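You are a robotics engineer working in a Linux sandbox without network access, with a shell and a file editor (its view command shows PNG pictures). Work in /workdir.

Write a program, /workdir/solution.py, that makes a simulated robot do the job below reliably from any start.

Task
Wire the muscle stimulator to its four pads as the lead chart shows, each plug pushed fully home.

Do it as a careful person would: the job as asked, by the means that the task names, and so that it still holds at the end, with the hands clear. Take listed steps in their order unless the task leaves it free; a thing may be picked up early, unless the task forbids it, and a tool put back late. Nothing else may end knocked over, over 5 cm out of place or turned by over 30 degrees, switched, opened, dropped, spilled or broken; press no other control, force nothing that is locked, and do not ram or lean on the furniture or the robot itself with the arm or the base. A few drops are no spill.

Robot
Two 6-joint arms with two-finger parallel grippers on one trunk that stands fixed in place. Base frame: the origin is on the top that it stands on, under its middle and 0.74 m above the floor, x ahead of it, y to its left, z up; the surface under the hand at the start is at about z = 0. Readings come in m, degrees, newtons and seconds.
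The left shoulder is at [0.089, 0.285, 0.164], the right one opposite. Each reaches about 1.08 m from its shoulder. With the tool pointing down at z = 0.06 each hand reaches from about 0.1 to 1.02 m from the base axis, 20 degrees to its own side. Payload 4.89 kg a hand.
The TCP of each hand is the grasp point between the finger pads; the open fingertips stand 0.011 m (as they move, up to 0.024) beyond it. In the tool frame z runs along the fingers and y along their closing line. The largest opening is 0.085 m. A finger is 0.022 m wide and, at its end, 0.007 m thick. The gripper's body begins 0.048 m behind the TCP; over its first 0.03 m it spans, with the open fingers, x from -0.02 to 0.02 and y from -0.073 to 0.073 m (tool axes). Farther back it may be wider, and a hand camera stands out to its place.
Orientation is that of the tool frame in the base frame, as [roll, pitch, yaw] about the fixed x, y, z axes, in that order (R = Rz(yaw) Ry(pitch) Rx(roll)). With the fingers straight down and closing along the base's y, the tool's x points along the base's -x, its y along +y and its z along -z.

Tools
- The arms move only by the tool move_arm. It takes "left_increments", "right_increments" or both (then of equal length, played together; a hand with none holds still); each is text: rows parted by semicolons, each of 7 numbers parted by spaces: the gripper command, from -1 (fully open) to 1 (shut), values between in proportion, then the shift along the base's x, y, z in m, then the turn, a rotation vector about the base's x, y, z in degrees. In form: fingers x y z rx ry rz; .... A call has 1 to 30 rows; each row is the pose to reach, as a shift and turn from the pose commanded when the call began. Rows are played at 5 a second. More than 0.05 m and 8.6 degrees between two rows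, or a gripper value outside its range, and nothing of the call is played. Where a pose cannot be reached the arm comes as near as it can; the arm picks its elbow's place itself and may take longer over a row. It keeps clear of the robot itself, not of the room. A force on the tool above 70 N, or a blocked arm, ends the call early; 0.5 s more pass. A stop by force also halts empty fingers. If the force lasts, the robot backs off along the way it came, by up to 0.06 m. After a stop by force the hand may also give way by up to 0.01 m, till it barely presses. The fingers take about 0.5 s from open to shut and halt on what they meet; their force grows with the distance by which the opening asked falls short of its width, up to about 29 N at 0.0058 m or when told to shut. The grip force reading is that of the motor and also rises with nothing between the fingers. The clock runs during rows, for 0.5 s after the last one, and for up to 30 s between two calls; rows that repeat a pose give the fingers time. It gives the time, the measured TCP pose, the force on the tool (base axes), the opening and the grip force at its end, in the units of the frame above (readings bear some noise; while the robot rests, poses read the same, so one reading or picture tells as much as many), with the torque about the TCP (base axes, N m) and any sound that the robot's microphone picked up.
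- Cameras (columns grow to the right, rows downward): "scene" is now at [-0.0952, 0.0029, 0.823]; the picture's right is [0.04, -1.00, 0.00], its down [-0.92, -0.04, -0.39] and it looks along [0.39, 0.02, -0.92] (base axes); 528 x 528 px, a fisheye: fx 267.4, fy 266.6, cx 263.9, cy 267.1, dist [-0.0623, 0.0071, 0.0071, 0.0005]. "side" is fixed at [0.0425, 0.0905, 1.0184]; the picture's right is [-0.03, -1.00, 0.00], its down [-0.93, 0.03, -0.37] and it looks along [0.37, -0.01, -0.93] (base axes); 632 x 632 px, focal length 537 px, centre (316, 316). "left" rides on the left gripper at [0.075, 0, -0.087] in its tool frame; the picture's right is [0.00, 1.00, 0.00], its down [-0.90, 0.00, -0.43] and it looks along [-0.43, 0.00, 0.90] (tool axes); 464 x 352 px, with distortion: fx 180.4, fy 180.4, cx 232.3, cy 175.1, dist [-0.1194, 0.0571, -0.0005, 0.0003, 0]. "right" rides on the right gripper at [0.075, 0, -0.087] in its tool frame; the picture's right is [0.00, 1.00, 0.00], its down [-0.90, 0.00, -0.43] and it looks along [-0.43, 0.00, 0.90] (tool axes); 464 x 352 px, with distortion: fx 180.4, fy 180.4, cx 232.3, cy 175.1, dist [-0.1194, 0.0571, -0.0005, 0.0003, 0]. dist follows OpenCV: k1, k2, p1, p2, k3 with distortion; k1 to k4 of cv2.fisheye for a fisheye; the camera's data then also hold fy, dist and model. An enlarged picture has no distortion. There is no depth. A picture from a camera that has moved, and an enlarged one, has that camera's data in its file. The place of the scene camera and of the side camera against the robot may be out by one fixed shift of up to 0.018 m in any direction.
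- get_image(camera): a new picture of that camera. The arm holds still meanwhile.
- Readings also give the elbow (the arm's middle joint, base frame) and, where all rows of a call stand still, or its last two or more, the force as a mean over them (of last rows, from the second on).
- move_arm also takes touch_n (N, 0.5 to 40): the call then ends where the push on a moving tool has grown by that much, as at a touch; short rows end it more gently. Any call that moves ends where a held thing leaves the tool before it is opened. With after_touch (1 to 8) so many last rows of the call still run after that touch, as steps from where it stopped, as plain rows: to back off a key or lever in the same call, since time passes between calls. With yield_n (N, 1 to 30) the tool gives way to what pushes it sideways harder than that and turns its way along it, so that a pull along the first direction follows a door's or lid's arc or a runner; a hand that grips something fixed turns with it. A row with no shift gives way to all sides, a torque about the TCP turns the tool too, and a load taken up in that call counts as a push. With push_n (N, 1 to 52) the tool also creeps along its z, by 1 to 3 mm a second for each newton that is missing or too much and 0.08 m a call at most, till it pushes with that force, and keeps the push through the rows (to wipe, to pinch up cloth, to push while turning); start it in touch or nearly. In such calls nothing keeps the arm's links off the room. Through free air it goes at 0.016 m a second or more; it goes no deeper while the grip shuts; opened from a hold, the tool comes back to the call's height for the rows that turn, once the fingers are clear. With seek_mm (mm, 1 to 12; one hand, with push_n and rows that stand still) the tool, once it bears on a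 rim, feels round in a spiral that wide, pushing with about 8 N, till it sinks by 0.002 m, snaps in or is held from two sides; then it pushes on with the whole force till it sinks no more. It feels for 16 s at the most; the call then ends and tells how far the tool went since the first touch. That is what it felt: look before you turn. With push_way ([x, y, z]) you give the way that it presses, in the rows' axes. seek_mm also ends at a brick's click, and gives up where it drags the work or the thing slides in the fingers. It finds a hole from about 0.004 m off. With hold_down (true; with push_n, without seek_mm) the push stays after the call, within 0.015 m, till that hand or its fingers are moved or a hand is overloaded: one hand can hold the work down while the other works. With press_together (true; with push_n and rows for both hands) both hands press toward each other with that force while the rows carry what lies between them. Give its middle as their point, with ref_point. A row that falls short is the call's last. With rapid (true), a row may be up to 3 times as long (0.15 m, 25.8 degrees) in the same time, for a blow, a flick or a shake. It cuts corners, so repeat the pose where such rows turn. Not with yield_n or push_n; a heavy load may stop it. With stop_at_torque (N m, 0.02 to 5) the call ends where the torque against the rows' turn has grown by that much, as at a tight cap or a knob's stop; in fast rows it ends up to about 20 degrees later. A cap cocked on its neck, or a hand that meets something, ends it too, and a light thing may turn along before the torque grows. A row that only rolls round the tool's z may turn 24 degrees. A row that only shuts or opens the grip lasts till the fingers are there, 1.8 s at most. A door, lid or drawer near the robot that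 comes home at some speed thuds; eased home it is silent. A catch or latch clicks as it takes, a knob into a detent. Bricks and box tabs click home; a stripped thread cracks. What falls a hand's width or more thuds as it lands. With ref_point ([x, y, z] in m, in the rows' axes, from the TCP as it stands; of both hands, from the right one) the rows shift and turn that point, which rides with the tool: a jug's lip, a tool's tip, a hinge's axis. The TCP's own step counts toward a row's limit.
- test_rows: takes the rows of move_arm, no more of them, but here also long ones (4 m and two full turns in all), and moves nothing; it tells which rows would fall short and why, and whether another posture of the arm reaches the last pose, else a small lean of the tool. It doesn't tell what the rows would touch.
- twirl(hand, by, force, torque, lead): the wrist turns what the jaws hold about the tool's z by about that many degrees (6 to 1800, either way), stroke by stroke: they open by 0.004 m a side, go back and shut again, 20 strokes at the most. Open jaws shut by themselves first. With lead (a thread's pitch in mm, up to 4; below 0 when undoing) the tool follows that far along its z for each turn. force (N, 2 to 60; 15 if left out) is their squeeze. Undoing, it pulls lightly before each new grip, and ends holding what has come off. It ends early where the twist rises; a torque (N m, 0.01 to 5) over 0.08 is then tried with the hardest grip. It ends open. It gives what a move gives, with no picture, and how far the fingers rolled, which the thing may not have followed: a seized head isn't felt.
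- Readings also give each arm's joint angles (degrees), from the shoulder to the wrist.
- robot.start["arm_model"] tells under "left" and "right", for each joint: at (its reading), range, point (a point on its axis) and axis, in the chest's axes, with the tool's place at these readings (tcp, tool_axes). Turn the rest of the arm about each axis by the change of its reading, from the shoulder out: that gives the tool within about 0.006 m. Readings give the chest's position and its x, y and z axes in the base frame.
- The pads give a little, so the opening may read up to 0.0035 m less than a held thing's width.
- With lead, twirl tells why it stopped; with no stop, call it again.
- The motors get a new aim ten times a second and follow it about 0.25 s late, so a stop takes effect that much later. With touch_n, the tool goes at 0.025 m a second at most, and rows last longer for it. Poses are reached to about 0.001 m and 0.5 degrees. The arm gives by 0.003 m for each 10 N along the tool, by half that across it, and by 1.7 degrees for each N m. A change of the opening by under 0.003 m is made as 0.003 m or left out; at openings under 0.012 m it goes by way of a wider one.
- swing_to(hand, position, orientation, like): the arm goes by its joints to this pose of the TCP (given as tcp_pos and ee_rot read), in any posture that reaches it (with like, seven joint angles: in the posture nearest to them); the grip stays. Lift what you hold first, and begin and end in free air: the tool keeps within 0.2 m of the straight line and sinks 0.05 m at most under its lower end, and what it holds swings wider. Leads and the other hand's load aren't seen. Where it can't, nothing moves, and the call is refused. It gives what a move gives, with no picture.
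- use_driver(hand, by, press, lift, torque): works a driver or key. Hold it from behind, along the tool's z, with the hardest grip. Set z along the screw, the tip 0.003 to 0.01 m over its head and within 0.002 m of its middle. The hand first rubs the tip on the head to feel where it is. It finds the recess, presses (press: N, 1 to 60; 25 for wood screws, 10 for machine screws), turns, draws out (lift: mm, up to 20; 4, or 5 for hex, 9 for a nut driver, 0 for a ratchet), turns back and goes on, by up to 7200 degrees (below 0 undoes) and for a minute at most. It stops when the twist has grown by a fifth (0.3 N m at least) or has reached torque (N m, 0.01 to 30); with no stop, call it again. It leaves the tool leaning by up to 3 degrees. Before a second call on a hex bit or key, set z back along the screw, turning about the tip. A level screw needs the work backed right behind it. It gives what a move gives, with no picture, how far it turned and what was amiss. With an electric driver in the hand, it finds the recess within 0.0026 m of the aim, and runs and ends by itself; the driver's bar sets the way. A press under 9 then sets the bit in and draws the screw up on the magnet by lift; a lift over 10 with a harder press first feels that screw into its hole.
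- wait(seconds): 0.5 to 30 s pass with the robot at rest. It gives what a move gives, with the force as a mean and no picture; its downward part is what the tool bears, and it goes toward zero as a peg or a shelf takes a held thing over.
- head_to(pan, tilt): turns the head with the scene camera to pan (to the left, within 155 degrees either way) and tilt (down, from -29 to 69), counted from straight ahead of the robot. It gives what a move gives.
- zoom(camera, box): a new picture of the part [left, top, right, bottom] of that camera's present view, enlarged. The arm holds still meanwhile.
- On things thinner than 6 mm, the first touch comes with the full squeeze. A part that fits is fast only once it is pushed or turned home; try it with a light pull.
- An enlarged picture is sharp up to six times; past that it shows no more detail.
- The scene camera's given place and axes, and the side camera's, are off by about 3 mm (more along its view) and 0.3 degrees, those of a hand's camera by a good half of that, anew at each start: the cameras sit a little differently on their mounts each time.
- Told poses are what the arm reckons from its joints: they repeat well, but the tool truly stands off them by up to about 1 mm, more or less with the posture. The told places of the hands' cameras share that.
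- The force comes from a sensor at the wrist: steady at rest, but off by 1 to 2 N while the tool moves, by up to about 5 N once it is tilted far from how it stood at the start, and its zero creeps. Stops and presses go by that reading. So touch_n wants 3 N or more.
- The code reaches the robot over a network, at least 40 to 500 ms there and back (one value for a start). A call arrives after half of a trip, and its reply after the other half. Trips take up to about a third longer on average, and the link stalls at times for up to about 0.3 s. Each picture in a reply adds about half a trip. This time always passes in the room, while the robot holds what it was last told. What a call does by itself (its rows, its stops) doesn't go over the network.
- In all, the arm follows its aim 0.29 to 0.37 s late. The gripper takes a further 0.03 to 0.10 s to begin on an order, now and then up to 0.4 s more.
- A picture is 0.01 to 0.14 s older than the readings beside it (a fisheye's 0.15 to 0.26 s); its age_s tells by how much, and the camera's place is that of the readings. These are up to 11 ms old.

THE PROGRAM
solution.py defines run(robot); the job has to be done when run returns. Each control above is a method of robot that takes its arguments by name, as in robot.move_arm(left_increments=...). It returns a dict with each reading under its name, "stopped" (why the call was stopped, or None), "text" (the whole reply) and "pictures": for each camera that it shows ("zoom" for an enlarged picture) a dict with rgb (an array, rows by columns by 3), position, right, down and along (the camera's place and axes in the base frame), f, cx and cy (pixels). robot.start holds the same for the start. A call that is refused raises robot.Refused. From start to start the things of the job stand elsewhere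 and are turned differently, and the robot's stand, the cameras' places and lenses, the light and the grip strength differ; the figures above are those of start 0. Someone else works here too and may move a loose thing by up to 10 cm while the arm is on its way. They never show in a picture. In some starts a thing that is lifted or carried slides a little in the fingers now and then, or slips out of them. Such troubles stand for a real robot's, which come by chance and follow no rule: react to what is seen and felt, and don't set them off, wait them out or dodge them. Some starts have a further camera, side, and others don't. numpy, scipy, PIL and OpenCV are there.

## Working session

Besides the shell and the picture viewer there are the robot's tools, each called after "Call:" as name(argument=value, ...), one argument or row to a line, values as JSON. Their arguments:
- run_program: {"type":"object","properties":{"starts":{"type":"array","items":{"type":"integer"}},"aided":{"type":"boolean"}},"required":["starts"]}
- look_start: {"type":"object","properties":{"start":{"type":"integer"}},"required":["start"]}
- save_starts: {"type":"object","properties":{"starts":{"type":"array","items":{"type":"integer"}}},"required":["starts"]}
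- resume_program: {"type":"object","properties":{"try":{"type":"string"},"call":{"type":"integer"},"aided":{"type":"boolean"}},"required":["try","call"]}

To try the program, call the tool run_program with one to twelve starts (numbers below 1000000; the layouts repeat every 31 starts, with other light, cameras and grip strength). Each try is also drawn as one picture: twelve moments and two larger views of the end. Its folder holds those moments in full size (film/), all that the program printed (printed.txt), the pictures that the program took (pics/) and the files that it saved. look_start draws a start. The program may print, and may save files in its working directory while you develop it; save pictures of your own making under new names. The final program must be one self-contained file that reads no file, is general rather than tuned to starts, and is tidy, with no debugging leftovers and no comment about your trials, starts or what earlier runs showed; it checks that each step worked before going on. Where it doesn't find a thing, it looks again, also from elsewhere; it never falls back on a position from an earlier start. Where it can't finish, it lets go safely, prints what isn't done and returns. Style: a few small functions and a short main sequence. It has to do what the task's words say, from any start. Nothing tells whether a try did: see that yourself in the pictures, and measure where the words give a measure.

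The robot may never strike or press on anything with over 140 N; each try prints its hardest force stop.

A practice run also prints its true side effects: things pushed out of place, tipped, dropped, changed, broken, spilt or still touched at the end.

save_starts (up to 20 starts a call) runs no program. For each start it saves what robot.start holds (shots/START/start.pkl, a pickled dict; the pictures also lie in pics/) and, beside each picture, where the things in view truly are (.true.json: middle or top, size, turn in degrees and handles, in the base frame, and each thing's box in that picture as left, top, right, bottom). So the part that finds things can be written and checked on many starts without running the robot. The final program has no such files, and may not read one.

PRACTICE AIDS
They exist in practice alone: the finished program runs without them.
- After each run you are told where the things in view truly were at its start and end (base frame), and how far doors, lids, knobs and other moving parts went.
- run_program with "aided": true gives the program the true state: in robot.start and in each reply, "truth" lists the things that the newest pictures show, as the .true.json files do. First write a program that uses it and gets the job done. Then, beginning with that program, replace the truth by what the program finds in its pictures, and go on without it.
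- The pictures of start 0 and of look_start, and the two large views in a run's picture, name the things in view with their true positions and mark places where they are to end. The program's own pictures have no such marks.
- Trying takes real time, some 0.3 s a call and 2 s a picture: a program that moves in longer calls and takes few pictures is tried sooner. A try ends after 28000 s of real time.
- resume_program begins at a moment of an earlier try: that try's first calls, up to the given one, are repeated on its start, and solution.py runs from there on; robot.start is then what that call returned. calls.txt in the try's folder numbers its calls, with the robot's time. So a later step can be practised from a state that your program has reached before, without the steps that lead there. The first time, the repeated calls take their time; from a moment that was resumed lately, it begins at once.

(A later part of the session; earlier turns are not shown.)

View /workdir/v/m.png

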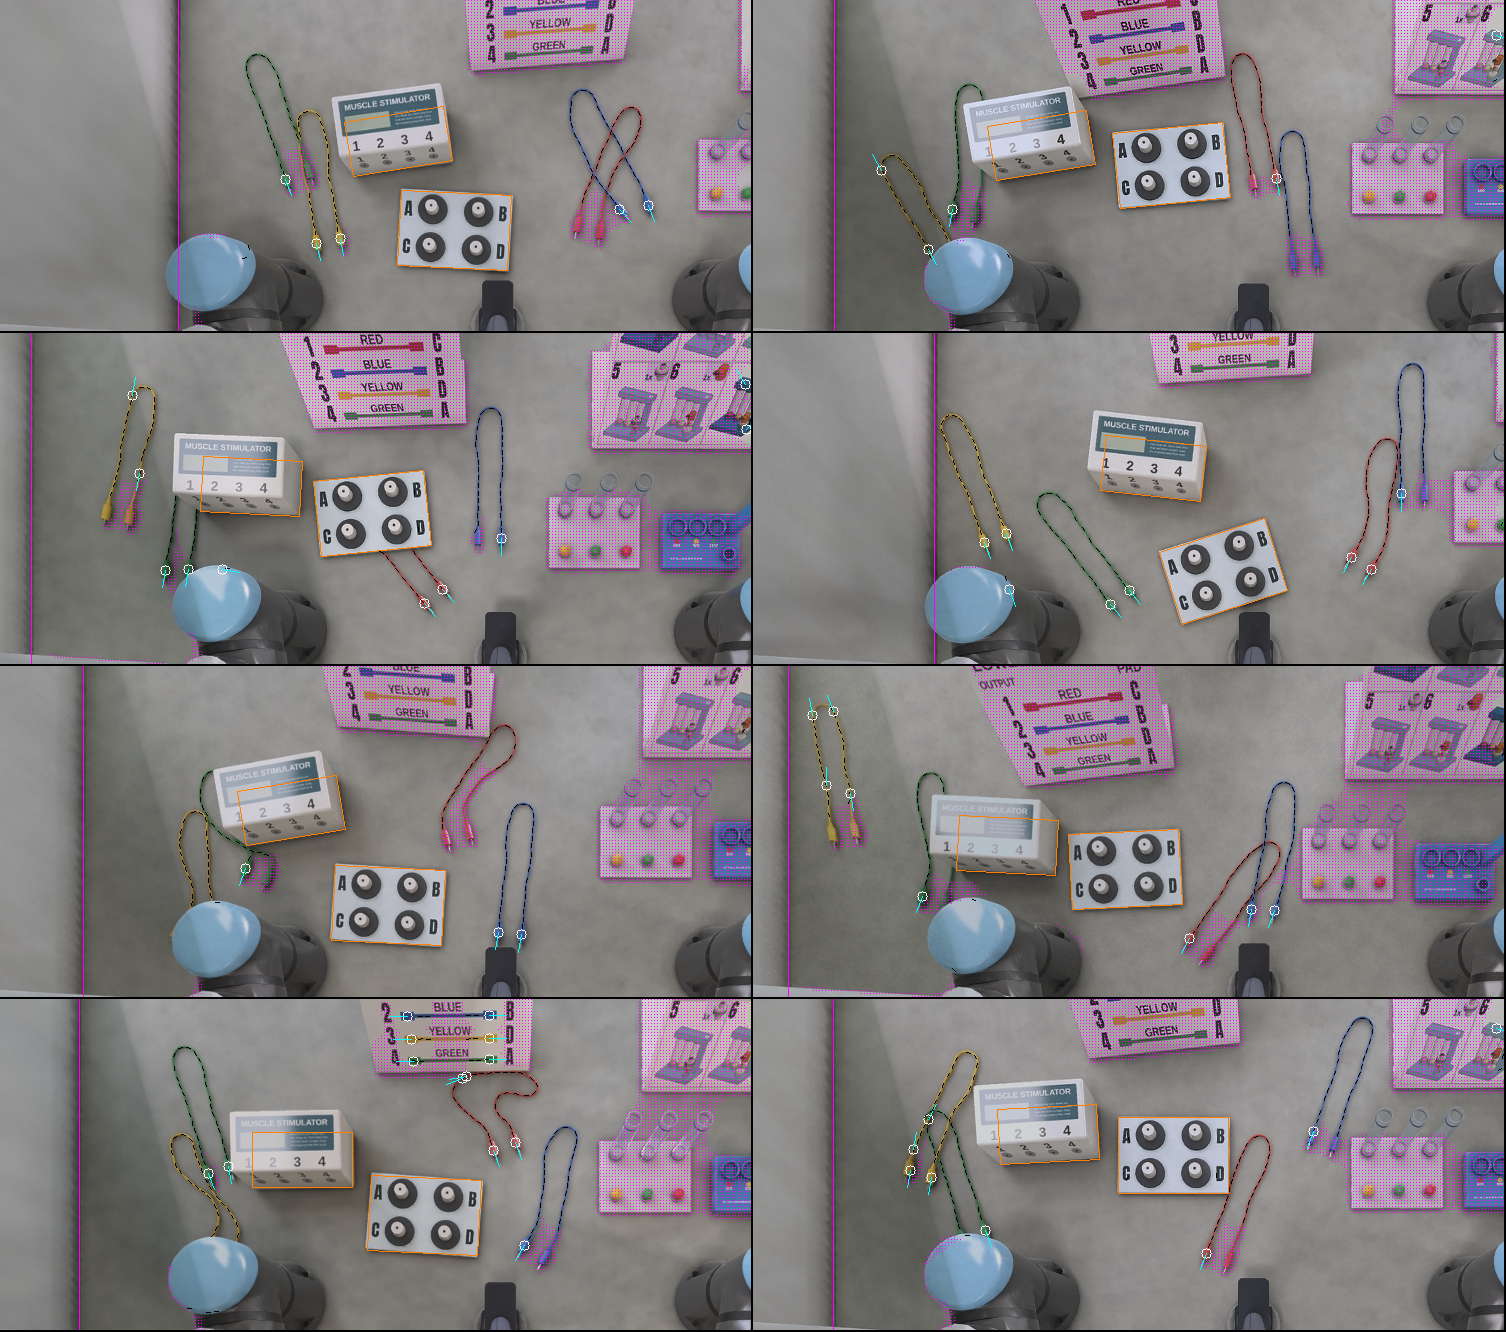

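```bash
cd /workdir; ls; wc -l src/*; cat src/p0_head.py src/p1_vision.py
```

```text
devlib.py
fitc.py
meas.py
mm.py
mont.py
pics
rect.py
runs
seg.py
shots
solution.py
src
start0
t1.py
t2.py
t3.py
tab.py
tv.py
tv1.py
v
vz.py
   73 src/p0_head.py
  263 src/p1_vision.py
  149 src/p2_arm.py
  172 src/p3_scene.py
  657 total
"""Wire the muscle stimulator to its four pads as the lead chart shows.

The head camera surveys the table and reads the chart. The right hand seats each lead's plugs,
first in the pad, then in the output, aiming with its own camera. A lead that it cannot take
where it lies is carried by its cord to a free place first. Lengths are in m, angles in degrees.
"""
from dataclasses import dataclass, field
from itertools import product

import cv2
import numpy as np
from scipy import ndimage
from scipy.optimize import least_squares, linear_sum_assignment
from scipy.spatial import cKDTree
from scipy.spatial.distance import cdist
from scipy.spatial.transform import Rotation

X, Y, UP = np.eye(3)

HUES = {'red': -30, 'blue': 113, 'yellow': -80, 'green': -163}
CHROMA = {'red': 0.8, 'blue': 0.75, 'yellow': 0.9, 'green': 0.47}
GLYPHS = {'A': '01110 01110 01010 01010 11011 11111 11011', 'B': '11110 11011 11011 11110 11011 11011 11111',
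          'C': '01110 11011 11010 11000 11000 11011 01110', 'D': '11110 11011 11011 11011 11011 11011 11110'}

PIN, BODY, PLUG_RADIUS, CORD = 0.014, 0.028, 0.006, 0.5
BOARD, BOARD_TOP = (-0.075, 0.075, -0.11, 0.11), 0.008
DISC_RADIUS, DISC_TOP, HOLE_RADIUS = 0.029, 0.009, 0.0024
PADS = np.array([[u, v, 0.028] for u in (0.037, -0.037) for v in (0.045, -0.045)])
CASE, CASE_TOP = (-0.055, 0.055, -0.1, 0.1), 0.074
LABEL, DISPLAY = (-0.019, 0.044, -0.09, 0.09), (-0.013, 0.0155, -0.002, 0.08)
SOCKETS = np.array([[-0.055, v, 0.036] for v in (0.066, 0.022, -0.022, -0.066)])


class Trouble(Exception):
    """A step did not work."""


# ---------------------------------------------------------------- geometry

def unit(v):
    return v / np.linalg.norm(v, axis=-1, keepdims=True)


def turn(axis, degrees):
    return Rotation.from_rotvec(np.asarray(axis) * degrees, degrees=True).as_matrix()


def angle_of(R):
    return np.degrees(np.arccos(np.clip((np.trace(R) - 1) / 2, -1, 1)))


def heading(degrees):
    return turn(UP, degrees)[:, 0]


def placed(pose, points):
    """Base-frame places of points of a thing whose pose is (x, y, z, yaw)."""
    return np.asarray(points) @ turn(UP, pose[3]).T + pose[:3]


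def grid(low, high, step):
    """Points (x, y) of a rectangle, x along the rows."""
    return np.stack(np.meshgrid(*(np.arange(a, b + step / 2, step) for a, b in zip(low, high)), indexing='ij'), -1)


def at_height(xy, z):
    return np.concatenate([xy, np.full(np.shape(xy)[:-1] + (1,), z)], -1)


def inside(u, v, box):
    return (u > box[0]) & (u < box[1]) & (v > box[2]) & (v < box[3])


# ---------------------------------------------------------------- pictures

def project(pic, points):
    """Pixels of base-frame points; the slight distortion of a hand camera is left out."""
    p = np.asarray(points) - pic['position']
    ray = np.stack([p @ pic['right'], p @ pic['down']], -1) / np.maximum(p @ pic['along'], 1e-4)[..., None]
    if pic.get('model') == 'fisheye':
        r = np.linalg.norm(ray, axis=-1, keepdims=True) + 1e-9
        ray *= np.arctan(r) * np.polyval([*pic['dist'][::-1], 1], np.arctan(r) ** 2) / r
    return ray * pic['f'] + [pic['cx'], pic['cy']]


def sample(image, pixels):
    return cv2.remap(np.float32(image), np.float32(pixels), None, cv2.INTER_LINEAR, borderMode=cv2.BORDER_REPLICATE)


def log_colours(pic):
    """The picture in logarithms, with its exposure and colour cast taken out."""
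    rgb = np.float32(pic['rgb'])
    white = np.median(rgb[rgb.sum(-1) >= np.median(rgb.sum(-1))], 0)
    return np.log((rgb / (white + 1) + 0.08) / 1.08)


def top_view(pics, points):
    """The colours that the pictures show at a grid of points; neutral where none shows them."""
    total, weights = 0, 1e-6
    for pic in pics:
        pixels = project(pic, points)
        margin = np.minimum(pixels, np.array(pic['rgb'].shape[1::-1]) - 1 - pixels).min(-1, keepdims=True)
        weight = np.clip(margin / 25, 0, 1) * (pic['f'] / 500) ** 4
        total, weights = total + weight * sample(log_colours(pic), pixels), weights + weight
    return np.float32(total / weights)


def tint(log, colour):
    """About 1 where the picture has this lead's colour, 0 where it is grey or of another colour."""
    red, green, blue = np.moveaxis(log, -1, 0)
    chroma = (red - green + 1.155j * (blue - (red + green) / 2)) * np.exp(-1j * np.radians(HUES[colour]))
    return np.float32(np.maximum(chroma.real - 2.5 * np.maximum(abs(chroma.imag) - 0.15 * chroma.real, 0), 0)
                      / CHROMA[colour])


def disc(diameter, step):
    return cv2.getStructuringElement(cv2.MORPH_ELLIPSE, (int(diameter / step) | 1,) * 2)


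def contrast(log, step):
    """Local contrast, limited so that print under glare counts as much as any."""
    grey = cv2.GaussianBlur(log[..., 0], (0, 0), 0.001 / step)
    return np.tanh((grey - cv2.GaussianBlur(grey, (0, 0), 0.004 / step)) / 0.04)


def balanced(*zones):
    """A template from (zone, weight) pairs: the weighted sum of the image's means over the zones."""
    return sum(weight * zone / zone.sum() for zone, weight in zones)


def plug_template(u, v):
    half = BODY / 2
    return balanced((inside(u, v, (-half, half, -0.005, 0.005)), 0.8),
                    (inside(u, v, (-half - 0.016, -half, -0.002, 0.002)), 0.2),
                    (inside(u, abs(v), (-half, half, 0.007, 0.011)), -0.5),
                    (inside(u, abs(v), (-half - 0.01, -half - 0.001, 0.0045, 0.008)), -0.25),
                    (inside(u, v, (half + 0.001, half + 0.009, -0.006, 0.006)), -0.5))


def cord_template(u, v):
    return balanced((inside(u, v, (-0.01, 0.01, -0.0014, 0.0014)), 1),
                    (inside(u, abs(v), (-0.012, 0.012, 0.004, 0.009)), -2.5))


def board_template(u, v):
    r = np.hypot(abs(u) - PADS[0, 0], abs(v) - PADS[0, 1]) - DISC_RADIUS
    return balanced(((r > 0) & (r < 0.006), 0.5), ((r < 0) & (r > -0.006), -0.5))


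def case_template(u, v):
    def rim(box, near, far):
        grow = np.array([-1, 1, -1, 1])
        return inside(u, v, box + far * grow) & ~inside(u, v, box + near * grow)
    return sum(balanced((rim(box, -0.004, 0), weight), (rim(box, 0, 0.004), -weight))
               for box, weight in ((CASE, 0.15), (LABEL, -0.2), (DISPLAY, 0.15)))


def match(image, step, template, reach, yaws):
    """For each pixel, the best score of the template over these turns, and that turn."""
    offsets = grid([-round(reach / step) * step] * 2, [round(reach / step) * step] * 2, step)
    scores = np.array([cv2.filter2D(np.float32(image), -1, np.float32(template(
        *np.moveaxis(offsets @ turn(UP, yaw)[:2, :2], -1, 0))), borderType=cv2.BORDER_CONSTANT) for yaw in yaws])
    return scores.max(0), np.asarray(yaws)[scores.argmax(0)]


def peaks(score, yaw, xy, least, apart):
    """Poses (x, y, 0, yaw) at the score's peaks, the best first."""
    score, found = score.copy(), []
    while score.max() > least:
        best = np.unravel_index(score.argmax(), score.shape)
        found.append(np.array([*xy[best], 0, yaw[best]]))
        score[np.linalg.norm(xy - xy[best], axis=-1) < apart] = 0
    return found


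def find_flat(pics, template, z, low, high, yaws, least):
    """Pose of the board or the stimulator, whose pattern lies at height z, or None."""
    step = 0.002
    xy = grid(np.subtract(low, 0.1), np.add(high, 0.1), step)
    score, yaw = match(contrast(top_view(pics, at_height(xy, z)), step), step, template, 0.11, yaws)
    return next(iter(peaks(score, yaw, xy, least, 9)), None)


def lead_mask(log, colour, step):
    """Soft mask of a colour, cut at half of its local strength so that shade and blur do not matter."""
    strength = cv2.morphologyEx(tint(log, colour), cv2.MORPH_CLOSE, disc(0.003, step))
    nearby = np.maximum(cv2.dilate(strength, disc(0.009, step)), 0.45)
    mask = np.clip((strength / nearby - 0.35) / 0.3, 0, 1)
    bulky = cv2.morphologyEx(np.uint8(strength > 0.25), cv2.MORPH_OPEN, disc(0.032, step))
    return mask * (1 - cv2.dilate(bulky, disc(0.012, step)))


def find_plugs(mask, xy, step, yaws):
    """Poses of the plugs that lie in a mask: the middle of the body, and the way the pin points."""
    thick = cv2.morphologyEx(mask, cv2.MORPH_OPEN, disc(0.007, step))
    score, yaw = match((mask + thick) / 2, step, plug_template, 0.033, yaws)
    return peaks(score * (score == cv2.dilate(score, disc(0.02, step))), yaw, xy, 0.6, 0.01)


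def find_cord(mask, xy, step, apart):
    """Poses along a cord, wherever it runs with none of its own colour close by."""
    score, yaw = match(mask, step, cord_template, 0.016, range(0, 180, 10))
    return peaks(score, yaw, xy, 0.4, apart)


# ---------------------------------------------------------------- reading

def read_letters(patches):
    """The letters A to D, one in each of four grey patches."""
    models = [np.float32([list(row) for row in rows.split()]) for rows in GLYPHS.values()]
    likeness = np.zeros((4, 4))
    for row, patch in zip(likeness, patches):
        parts, _ = ndimage.label(patch < np.mean(np.percentile(patch, [8, 92])))
        sizes = np.bincount(parts.ravel(), minlength=2)[1:]
        if sizes.max():
            letter = parts == sizes.argmax() + 1
            letter = cv2.resize(np.float32(letter[ndimage.find_objects(np.uint8(letter))[0]]), (5, 7),
                                interpolation=cv2.INTER_AREA)
            row[:] = [1 - abs(letter - model).mean() for model in models]
    rows, order = linear_sum_assignment(-likeness)
    DEBUG.append(likeness.round(2))
    if np.sort(likeness[rows, order])[1] < 0.7:
        raise Trouble('the letters are not legible')
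    return [list(GLYPHS)[k] for k in order]


def find_bars(pic):
    """The chart's coloured bars from the top down, each as (colour, left end, right end) in pixels."""
    log, choices = log_colours(pic), []
    for colour in HUES:
        parts, _ = ndimage.label(tint(log, colour) > 0.4)
        choices.append([])
        for part in np.flatnonzero(np.bincount(parts.ravel())[1:] > 100) + 1:
            pixels = np.argwhere(parts == part)[:, ::-1]
            middle = pixels.mean(0)
            _, spread, (way, _) = np.linalg.svd(pixels - middle, full_matrices=False)
            if spread[1] < 0.12 * spread[0] and abs(way[0]) > 0.6:
                along = (pixels - middle) @ way * np.sign(way[0])
                choices[-1].append((colour, *(middle + way * np.sign(way[0]) * t for t in (along.min(), along.max()))))
    for bars in product(*choices):
        left, right = np.array([bar[1:] for bar in bars]).swapaxes(0, 1)
        length = np.linalg.norm(right - left, axis=1).mean()
        if np.ptp(right - left, axis=0).max() < 0.25 * length and np.ptp(left, axis=0).max() < 0.8 * length:
            return sorted(bars, key=lambda bar: bar[2][1])
    raise Trouble('the lead chart is not in view')


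def read_chart(pic):
    """(colour, pad letter) for the outputs 1 to 4."""
    bars = find_bars(pic)
    ends = [(side, row) for row in range(4) for side in (0, 1)]
    sheet, _ = cv2.findHomography(np.float32(ends), np.float32([end for bar in bars for end in bar[1:]]))
    spots = np.stack(np.meshgrid(np.linspace(1.03, 1.21, 36), np.linspace(-0.5, 0.5, 48)), -1)
    grey = log_colours(pic).max(-1)
    letters = read_letters([sample(grey, cv2.perspectiveTransform(spots + [0, row], sheet)) for row in range(4)])
    return [(bar[0], letter) for bar, letter in zip(bars, letters)]


def read_pads(pic, board):
    """The letter beside each of the board's pads."""
    spots = -grid((-0.02, -0.013), (0.02, 0.013), 0.0005)
    return read_letters([top_view([pic], placed(board, at_height(spots + [u, 2.03 * v], BOARD_TOP))).max(-1)
                         for u, v, _ in PADS])


# ---------------------------------------------------------------- fitting outlines

def fit_edges(pic, image, outline, guess, spread, reaches, least):
    """Adjust the parameters of an outline till it lies on the image's edges; also gives the share that does.

    outline(p) gives points on the edges, and for each a step toward the side where the image is higher.
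    """
    p, image = np.array(guess, float), cv2.GaussianBlur(np.float32(image), (0, 0), 0.8)
    for reach in reaches:
        points, uphill = outline(p)
        pixels = project(pic, points)
        along = project(pic, points + 1e-4 * uphill[:, 1]) - pixels
        normal = unit(along[:, ::-1] * [1, -1])
        normal *= np.sign(((project(pic, points + 1e-4 * uphill[:, 0]) - pixels) * normal).sum(1))[:, None]
        offsets = np.arange(-reach - 1, reach + 1.1, 0.25)
        profile = sample(image, pixels[:, None] + offsets[:, None] * normal[:, None])
        slope, offsets = (profile[:, 8:] - profile[:, :-8]) / 2, offsets[4:-4]
        steep = slope.max(1, keepdims=True)
        weight = np.maximum(slope - 0.6 * steep, 0) * (abs(offsets - offsets[slope.argmax(1), None]) < 3) + 1e-12
        edge = (weight * offsets).sum(1) / weight.sum(1)
        shown = ((pixels > 3) & (pixels < np.array(image.shape[::-1]) - 4)).all(1)
        used = shown & (steep[:, 0] > least) & (abs(edge) < reach - 0.5)

        def misses(q):
            return (((project(pic, outline(q)[0]) - pixels) * normal).sum(1) - edge)[used] / max(reach / 6, 0.5)
        p = least_squares(lambda q: np.r_[misses(q), (q - guess) / spread], p, loss='cauchy', x_scale=spread).x
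    return p, (abs(misses(p)) < 2).sum() / max(shown.sum(), 40)


def ring(middle, radius, count):
    """A level circle's points, with the outward and the running direction at each."""
    out = np.array([heading(a) for a in np.linspace(0, 360, count, endpoint=False)])
    return middle + radius * out, np.stack([out, np.cross(UP, out)], 1)


def frame_edges(box, z, sign):
    """A level rectangle's points, with the outward (or inward) and the running direction at each."""
    corners = np.array([[box[0], box[2], z], [box[1], box[2], z], [box[1], box[3], z], [box[0], box[3], z]])
    sides = [(np.linspace(a, b, 24)[2:-2], unit(b - a)) for a, b in zip(corners, np.roll(corners, -1, 0))]
    return (np.vstack([points for points, _ in sides]),
            np.vstack([np.tile([sign * np.cross(way, UP), way], (20, 1, 1)) for _, way in sides]))


def joined(parts):
    return tuple(np.concatenate(part) for part in zip(*parts))


BOARD_EDGES = joined([ring(pad, HOLE_RADIUS, 16) for pad in PADS]
                     + [ring([*pad[:2], DISC_TOP], DISC_RADIUS, 40) for pad in PADS])
CASE_EDGES = joined([frame_edges(LABEL, CASE_TOP, 1), frame_edges(DISPLAY, CASE_TOP, -1)])


def tilted(p):
    return turn(UP, p[3]) @ turn([p[4], p[5], 0], 1)


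def fit_flat(pic, edges, pose):
    """Exact pose (x, y, z, yaw, roll, pitch) of the board or the stimulator in a hand camera's picture."""
    def outline(p):
        return edges[0] @ tilted(p).T + p[:3], edges[1] @ tilted(p).T
    fitted, share = fit_edges(pic, log_colours(pic)[..., 0], outline, np.r_[pose[:4], 0, 0],
                              np.array([0.01, 0.01, 0.003, 5, 0.4, 0.4]), (12, 6, 3, 3), 0.012)
    DEBUG.append(('flat', round(share, 2)))
    if share < 0.3:
        raise Trouble('its outline does not fit the picture')
    return fitted


DEBUG = []
```

```bash
cd /workdir; cat src/p2_arm.py src/p3_scene.py
```

```text
# ---------------------------------------------------------------- the arms

SHOULDER, UPPER_ARM, FOREARM, SIDESTEP, WRIST, TOOL = np.array([0.06, -0.42, 0.164]), 0.425, 0.392, 0.134, 0.1, 0.242
MIRROR = {'right': np.array([1, 1, 1]), 'left': np.array([1, -1, 1])}
LIMITS = np.array([[-160, 160], [-85, 100], [12, 158], [-58, 265], [15, 165], [-168, 168]])
PARK = np.array([80, -15, 45, 30, 90, 0])
FINGERTIP, PAD_HALF = 0.0235, 0.011
# Balls (x, y, z, radius) that cover the nearly shut hand and its camera, in the tool frame.
HAND_BALLS = np.array([(x, side * y, z, r) for side in (1, -1) for x, y, z, r in (
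    (0.006, 0.017, 0.018, 0.005), (-0.006, 0.017, 0.018, 0.005), (0, 0.014, 0.005, 0.01), (0, 0.019, -0.01, 0.012),
    (0, 0.03, -0.03, 0.016), (0, 0.038, -0.05, 0.018), (0, 0.048, -0.07, 0.019))] + [
    (0.081, 0, -0.1, 0.026), (0.05, 0, -0.125, 0.02), (0, 0, -0.1, 0.04), (0, 0, -0.14, 0.04), (0, 0, -0.19, 0.042)])
FINGER_BALLS = HAND_BALLS[:, 2] > 0


def ball_chain(start, end, radius, count):
    return np.c_[np.linspace(start, end, count), np.full(count, radius)]


POST_BALLS = np.vstack([ball_chain([0, 0, 0.02], [-0.1, 0, 0.8], 0.04, 16), [[0.035, 0, 0.085, 0.04]]])


def forward(hand, q):
    """The TCP pose at these joint angles, and balls covering the arm's outer links and its base."""
    pan, lift, elbow, pitch, swing, roll = np.radians(q)
    out, side = np.array([np.cos(pan), np.sin(pan), 0]), np.array([-np.sin(pan), np.cos(pan), 0])
    joint = SHOULDER + UPPER_ARM * (np.sin(lift) * out + np.cos(lift) * UP)
    wrist = joint + FOREARM * (np.sin(lift + elbow) * out + np.cos(lift + elbow) * UP)
    slope = lift + elbow - pitch
    ahead, below = np.cos(slope) * out - np.sin(slope) * UP, -np.sin(slope) * out - np.cos(slope) * UP
    flange = wrist + SIDESTEP * side + WRIST * ahead
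    z = np.sin(swing) * below + np.cos(swing) * side
    x = -np.cos(roll) * ahead - np.sin(roll) * np.cross(z, ahead)
    links = np.vstack([ball_chain(flange, flange - WRIST * ahead, 0.045, 3),
                       ball_chain(wrist + 0.07 * side, wrist - 0.013 * side, 0.045, 3),
                       ball_chain(wrist, joint, 0.045, 8), ball_chain(joint, joint + 0.147 * side, 0.058, 3),
                       ball_chain(joint + 0.138 * side, SHOULDER + 0.138 * side, 0.052, 8)[1:-1]])
    base = np.vstack([ball_chain(SHOULDER * [1, 1, 0], SHOULDER - 0.1 * UP, 0.075, 2),
                      ball_chain(SHOULDER - 0.06 * UP, SHOULDER + 0.02 * UP, 0.06, 3),
                      ball_chain(SHOULDER + 0.05 * side, SHOULDER + 0.155 * side, 0.058, 4)])
    m = MIRROR[hand]
    R = np.c_[x * m, np.cross(z * m, x * m), z * m]
    return ((flange + TOOL * z) * m, R), links * np.r_[m, 1], base * np.r_[m, 1]


def inverse(hand, pose):
    """Joint angles for a TCP pose, elbow up, or None."""
    p, x, z = (v * MIRROR[hand] for v in (pose[0], pose[1][:, 0], pose[1][:, 2]))
    flange = p - TOOL * z - SHOULDER
    if np.hypot(*flange[:2]) <= SIDESTEP:
        return None
    pan = np.arctan2(flange[1], flange[0]) - np.arcsin(SIDESTEP / np.hypot(*flange[:2]))
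    out, side = np.array([np.cos(pan), np.sin(pan), 0]), np.array([-np.sin(pan), np.cos(pan), 0])
    slope = np.arctan2(-z @ out, -z[2])
    ahead = np.cos(slope) * out - np.sin(slope) * UP
    wrist = flange - SIDESTEP * side - WRIST * ahead
    cosine = (wrist @ wrist - UPPER_ARM ** 2 - FOREARM ** 2) / (2 * UPPER_ARM * FOREARM)
    if abs(cosine) > 1:
        return None
    elbow = np.arccos(cosine)
    lift = np.arctan2(wrist @ out, wrist[2]) - np.arctan2(FOREARM * np.sin(elbow), UPPER_ARM + FOREARM * cosine)
    q = np.degrees([pan, lift, elbow, lift + elbow - slope, np.arccos(np.clip(z @ side, -1, 1)),
                    np.arctan2(-x @ np.cross(z, ahead), -x @ ahead)])
    return q if ((q > LIMITS[:, 0]) & (q < LIMITS[:, 1])).all() else None


def shifted(pose, by):
    return pose[0] + by, pose[1]


def between(a, b, share):
    turning = Rotation.from_matrix(b[1] @ a[1].T).as_rotvec(degrees=True)
    return a[0] + share * (b[0] - a[0]), turn(turning, share) @ a[1]


def rows_apart(a, b, step):
    return max(np.linalg.norm(a[0] - b[0]) / step, angle_of(a[1] @ b[1].T) / 7)


def straight(start, end, step):
    """Poses along a straight line, one for each row."""
    count = max(1, int(np.ceil(rows_apart(start, end, step))))
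    return [between(start, end, k / count) for k in range(1, count + 1)]


def swung(hand, start, end, step):
    """Poses on the way from one set of joint angles to another, one for each row."""
    probe = [forward(hand, q)[0] for q in np.linspace(start, end, 13)]
    count = int(np.ceil(12.5 * max(rows_apart(a, b, step) for a, b in zip(probe, probe[1:]))))
    return [forward(hand, q)[0] for q in np.linspace(start, end, count + 1)[1:]]


class Arm:
    """One arm, with its latest readings and the pose that it was last told."""

    def __init__(self, robot, hand):
        self.robot, self.hand = robot, hand
        self.read(robot.start)
        self.told, self.opening = self.pose, min(self.width, 0.085)

    def read(self, reply):
        def value(name):
            return np.array(reply[f'{self.hand}_{name}'])
        self.pose = value('tcp_pos'), Rotation.from_euler('xyz', value('ee_rot'), degrees=True).as_matrix()
        self.q, self.width, self.force = np.delete(value('joint angles'), 2), value('width'), value('wrist_force')
        self.stopped = reply['stopped']

    def play(self, poses, **options):
        """Go through these poses; False if the arm was stopped or fell short."""
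        for first in range(0, len(poses), 20):
            part, start = poses[first:first + 20], self.told
            rows = [[1 - self.opening / 0.0425, *(p - start[0]),
                     *Rotation.from_matrix(R @ start[1].T).as_rotvec(degrees=True)] for p, R in part]
            text = '; '.join(' '.join(f'{number:.5f}' for number in row) for row in rows)
            self.read(self.robot.move_arm(**{f'{self.hand}_increments': text}, **options))
            load, (p, R) = np.linalg.norm(self.force), part[-1]
            if self.stopped or np.linalg.norm(self.pose[0] - p) > 0.003 + 0.0004 * load \
                    or angle_of(self.pose[1] @ R.T) > 3 + 0.1 * load:
                self.told = self.pose
                return False
            self.told = between(part[-1], self.pose, 0.25 if load < 2.5 else 0)
        return True

    def follow(self, poses, **options):
        if not self.play(poses, **options):
            raise Trouble(f'the {self.hand} arm did not get there: {self.stopped}')

    def go(self, pose, step=0.04, **options):
        self.follow(straight(self.told, pose, step), **options)

    def grip(self, opening):
        self.opening = opening
        self.play([self.told])

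    def look(self, at=None, zoom=1.0):
        """An undistorted picture from the hand camera: all of its view, or enlarged round a point."""
        lens, (p, R) = self.robot.start['pictures'][self.hand], self.pose
        size = np.array(lens['rgb'].shape[1::-1])
        middle = size / 2
        if at is not None:
            ray = (R.T @ (at - p) - LENS_PLACE) @ LENS_AXES
            middle = np.clip(lens['f'] * ray[:2] / ray[2] + middle, size / zoom / 2, size - size / zoom / 2)
        box = np.r_[middle - size / zoom / 2, middle + size / zoom / 2]
        return self.robot.zoom(camera=self.hand, box=np.round(box).astype(int).tolist())['pictures']['zoom']


LENS_PLACE, LENS_AXES = np.array([0.075, 0, -0.087]), np.array([[0, -0.9, -0.43], [1, 0, 0], [0, -0.43, 0.9]])


# ---------------------------------------------------------------- the scene

@dataclass
class Lead:
    """A line of the chart, and which of its ends are seated."""
    colour: str
    output: int
    letter: str
    pad: int
    seated: set = field(default_factory=set)
    setbacks: int = 0


@dataclass
class Scene:
    """What the head camera shows: poses of things, and obstacles as (points, top)."""
    pics: list
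    board: np.ndarray
    case: np.ndarray
    wall: float = 9.0
    clutter: np.ndarray = None
    marks: dict = field(default_factory=dict)
    cords: dict = field(default_factory=dict)
    plugs: dict = field(default_factory=dict)
    obstacles: list = field(default_factory=list)

    def hole(self, lead, end):
        """Where this end of the lead belongs, and the way that it goes in."""
        if end == 'pad':
            return placed(self.board, PADS[lead.pad]), -UP
        return placed(self.case, SOCKETS[lead.output]), heading(self.case[3])

    def seated_body(self, lead, end, length=BODY):
        hole, way = self.hole(lead, end)
        return hole - np.linspace(0.004, length, 8)[:, None] * way

    def shadow(self, points):
        """The points of the table that these points hide from the head camera."""
        eye = self.pics[0]['position']
        return (eye + (points - eye) * eye[2] / (eye[2] - points[..., 2:]))[..., :2]

    def add(self, points, top):
        if len(points):
            self.obstacles.append((cKDTree(np.asarray(points)[:, :2]), top))


def footprint(pose, box, z=0):
    return placed(pose, at_height(grid(box[::2], box[1::2], 0.005), z).reshape(-1, 3))


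def near(xy, points, distance):
    """Which of the places xy lie within this distance of any of the points."""
    if not len(points):
        return np.zeros(np.shape(xy)[:-1], bool)
    return cKDTree(np.asarray(points)[:, :2]).query(np.asarray(xy)[..., :2], distance_upper_bound=distance)[0] < 9


class Head:
    """The camera on the robot's head."""

    def __init__(self, robot):
        self.robot = robot

    def aim(self, pan):
        self.robot.head_to(pan=pan, tilt=67)
        self.lens = self.robot.get_image(camera='scene')['pictures']['scene']

    def look(self, points):
        """An undistorted picture that takes in these points."""
        pixels = project(self.lens, points)
        box = np.clip([pixels.min(0), pixels.max(0)], 0, self.lens['rgb'].shape[1::-1]).ravel()
        return self.robot.zoom(camera='scene', box=np.round(box).astype(int).tolist())['pictures']['zoom']

    def look_over(self, xs, ys):
        return self.look([[x, y, 0] for x in np.linspace(*xs, 3) for y in np.linspace(*ys, 3)])


def find_wall(view, xy):
    """The y of the dark crease at the foot of a wall to the left, if there is one."""
    profile = np.median(view[xy[:, 0, 0] > 0.25].mean(-1), 0)
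    dip = (ndimage.gaussian_filter1d(profile, 12) - ndimage.gaussian_filter1d(profile, 2)) * (xy[0, :, 1] > 0.5)
    return xy[0, dip.argmax(), 1] if dip.max() > 0.1 else 9.0


def find_clutter(view, xy, step, known):
    """Mask of whatever else stands on the table, with all that it hides."""
    edges = (ndimage.gaussian_gradient_magnitude(view.mean(-1), 0.002 / step) > 15 * step) & ~known
    parts, _ = ndimage.label(cv2.dilate(np.uint8(edges), disc(0.012, step)))
    edges &= np.bincount(parts.ravel(), edges.ravel())[parts] * step ** 2 > 0.0004
    border = int(0.05 / step)
    closed = cv2.morphologyEx(np.pad(np.uint8(edges), border), cv2.MORPH_CLOSE, disc(0.07, step))
    closed[-border:] = 1
    return ndimage.binary_fill_holes(closed)[border:-border, border:-border]


def survey(head, leads):
    """Find everything on the table; both arms have to be parked."""
    pics = [head.look_over((0.02, 0.66), (y - 0.24, y + 0.24)) for y in (-0.24, 0.22, 0.7)]
    board = find_flat(pics, board_template, BOARD_TOP, (0.1, -0.3), (0.55, 0.6), range(-45, 46, 3), 0.45)
    case = find_flat(pics, case_template, CASE_TOP, (0.2, -0.1), (0.5, 0.7), range(-45, 46, 3), 0.35)
    if board is None or case is None:
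        raise Trouble('the pad board or the stimulator is not in view')
    scene, step = Scene(pics, board, case), 0.0015
    xy = grid((0.0, -0.5), (0.66, 1.0), step)
    view = top_view(pics, at_height(xy, 0.004))
    scene.wall = find_wall(view, xy)
    own = np.vstack([forward(hand, PARK)[2] for hand in MIRROR] + [POST_BALLS[[0, 1, 2, -1]]])
    robot = near(xy, scene.shadow(own[:, :3]), 0.085) & (abs(xy[..., 1]) > 0.25) \
        | near(xy, scene.shadow(own[-4:, :3]), 0.07)
    body = np.vstack([footprint(case, CASE, z) for z in np.linspace(0, CASE_TOP, 5)])
    masks = {colour: lead_mask(view, colour, step) * ~near(xy, scene.shadow(footprint(case, LABEL, CASE_TOP)), 0.008)
             for colour in HUES}
    coloured = cv2.dilate(np.uint8(sum(masks.values()) > 0.5), disc(0.016, step)) > 0
    things = near(xy, np.vstack([scene.shadow(body), footprint(board, BOARD)[:, :2]]), 0.022)
    clutter = find_clutter(view, xy, step, robot | things | coloured | (xy[..., 1] > scene.wall - 0.03))
    scene.clutter = xy[::4, ::4][clutter[::4, ::4]]
    seated = [scene.seated_body(lead, end, 0.04) for lead in leads for end in lead.seated]
    seated = scene.shadow(np.reshape(seated, (-1, 3)))
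    for colour, mask in masks.items():
        mask = mask * ~clutter * (xy[..., 1] < scene.wall + 0.01)
        parts, _ = ndimage.label(cv2.dilate(np.uint8(mask > 0.5), disc(0.009, step)))
        mask *= np.bincount(parts.ravel(), mask.ravel())[parts] * step ** 2 > 0.00015
        scene.marks[colour] = xy[mask > 0.5]
        scene.cords[colour] = [spot for spot in find_cord(mask, xy, step, 0.015) if not near(spot, seated, 0.02)]
        scene.plugs[colour] = [plug for plug in find_plugs(mask, xy, step, range(0, 360, 10))
                               if not near(plug, seated, 0.02)]
    scene.add(scene.clutter, 0.2)
    scene.add(footprint(case, CASE), CASE_TOP)
    scene.add(footprint(board, BOARD), BOARD_TOP)
    scene.add([point for pad in placed(board, PADS) for point in ring(pad, 0.012, 12)[0]], PADS[0, 2])
    return scene


def clearance(scene, hand, pose):
    """The least gap, at this pose, between the arm and the scene or the rest of the robot."""
    q = inverse(hand, pose)
    if q is None:
        return -1
    _, links, base = forward(hand, q)
    tool = np.c_[HAND_BALLS[:, :3] @ pose[1].T + pose[0], HAND_BALLS[:, 3]]
    balls = np.vstack([tool, links])
    gaps = [scene.wall - 0.005 - (balls[:, 1] + balls[:, 3]).max(),
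            np.subtract(*np.vstack([tool[~FINGER_BALLS], links])[:, 2:].T).min() + 0.01]
    for tree, top in scene.obstacles:
        gaps.append((np.hypot(tree.query(balls[:, :2])[0], np.maximum(balls[:, 2] - top, 0)) - balls[:, 3]).min())
    for ours, theirs, kept in ((balls[:len(tool) + 6], base, 0.036), (tool, links[-9:], 0.03),
                               (tool, links[8:14], 0.03), (balls, FIXED_BALLS[hand], 0.03)):
        gaps.append((cdist(ours[:, :3], theirs[:, :3]) - ours[:, 3:] - theirs[:, 3]).min() - kept)
    return min(gaps)


def parked_balls(hand):
    (p, R), links, base = forward(hand, PARK)
    return np.vstack([np.c_[HAND_BALLS[:, :3] @ R.T + p, HAND_BALLS[:, 3]], links, base])


FIXED_BALLS = {'left': np.vstack([parked_balls('right'), POST_BALLS]),
               'right': np.vstack([parked_balls('left'), POST_BALLS])}


def best_of(options, gap_of, enough=0.015):
    """Of (cost, option) pairs, the option with the most room for its cost; None if none has room."""
    best, score = None, -np.inf
    for cost, option in sorted(options, key=lambda pair: pair[0]):
        if enough - cost <= score:
            break
        gap = min(gap_of(option), enough)
        if gap > 0.002 and gap - cost > score:
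            best, score = option, gap - cost
    return best
```

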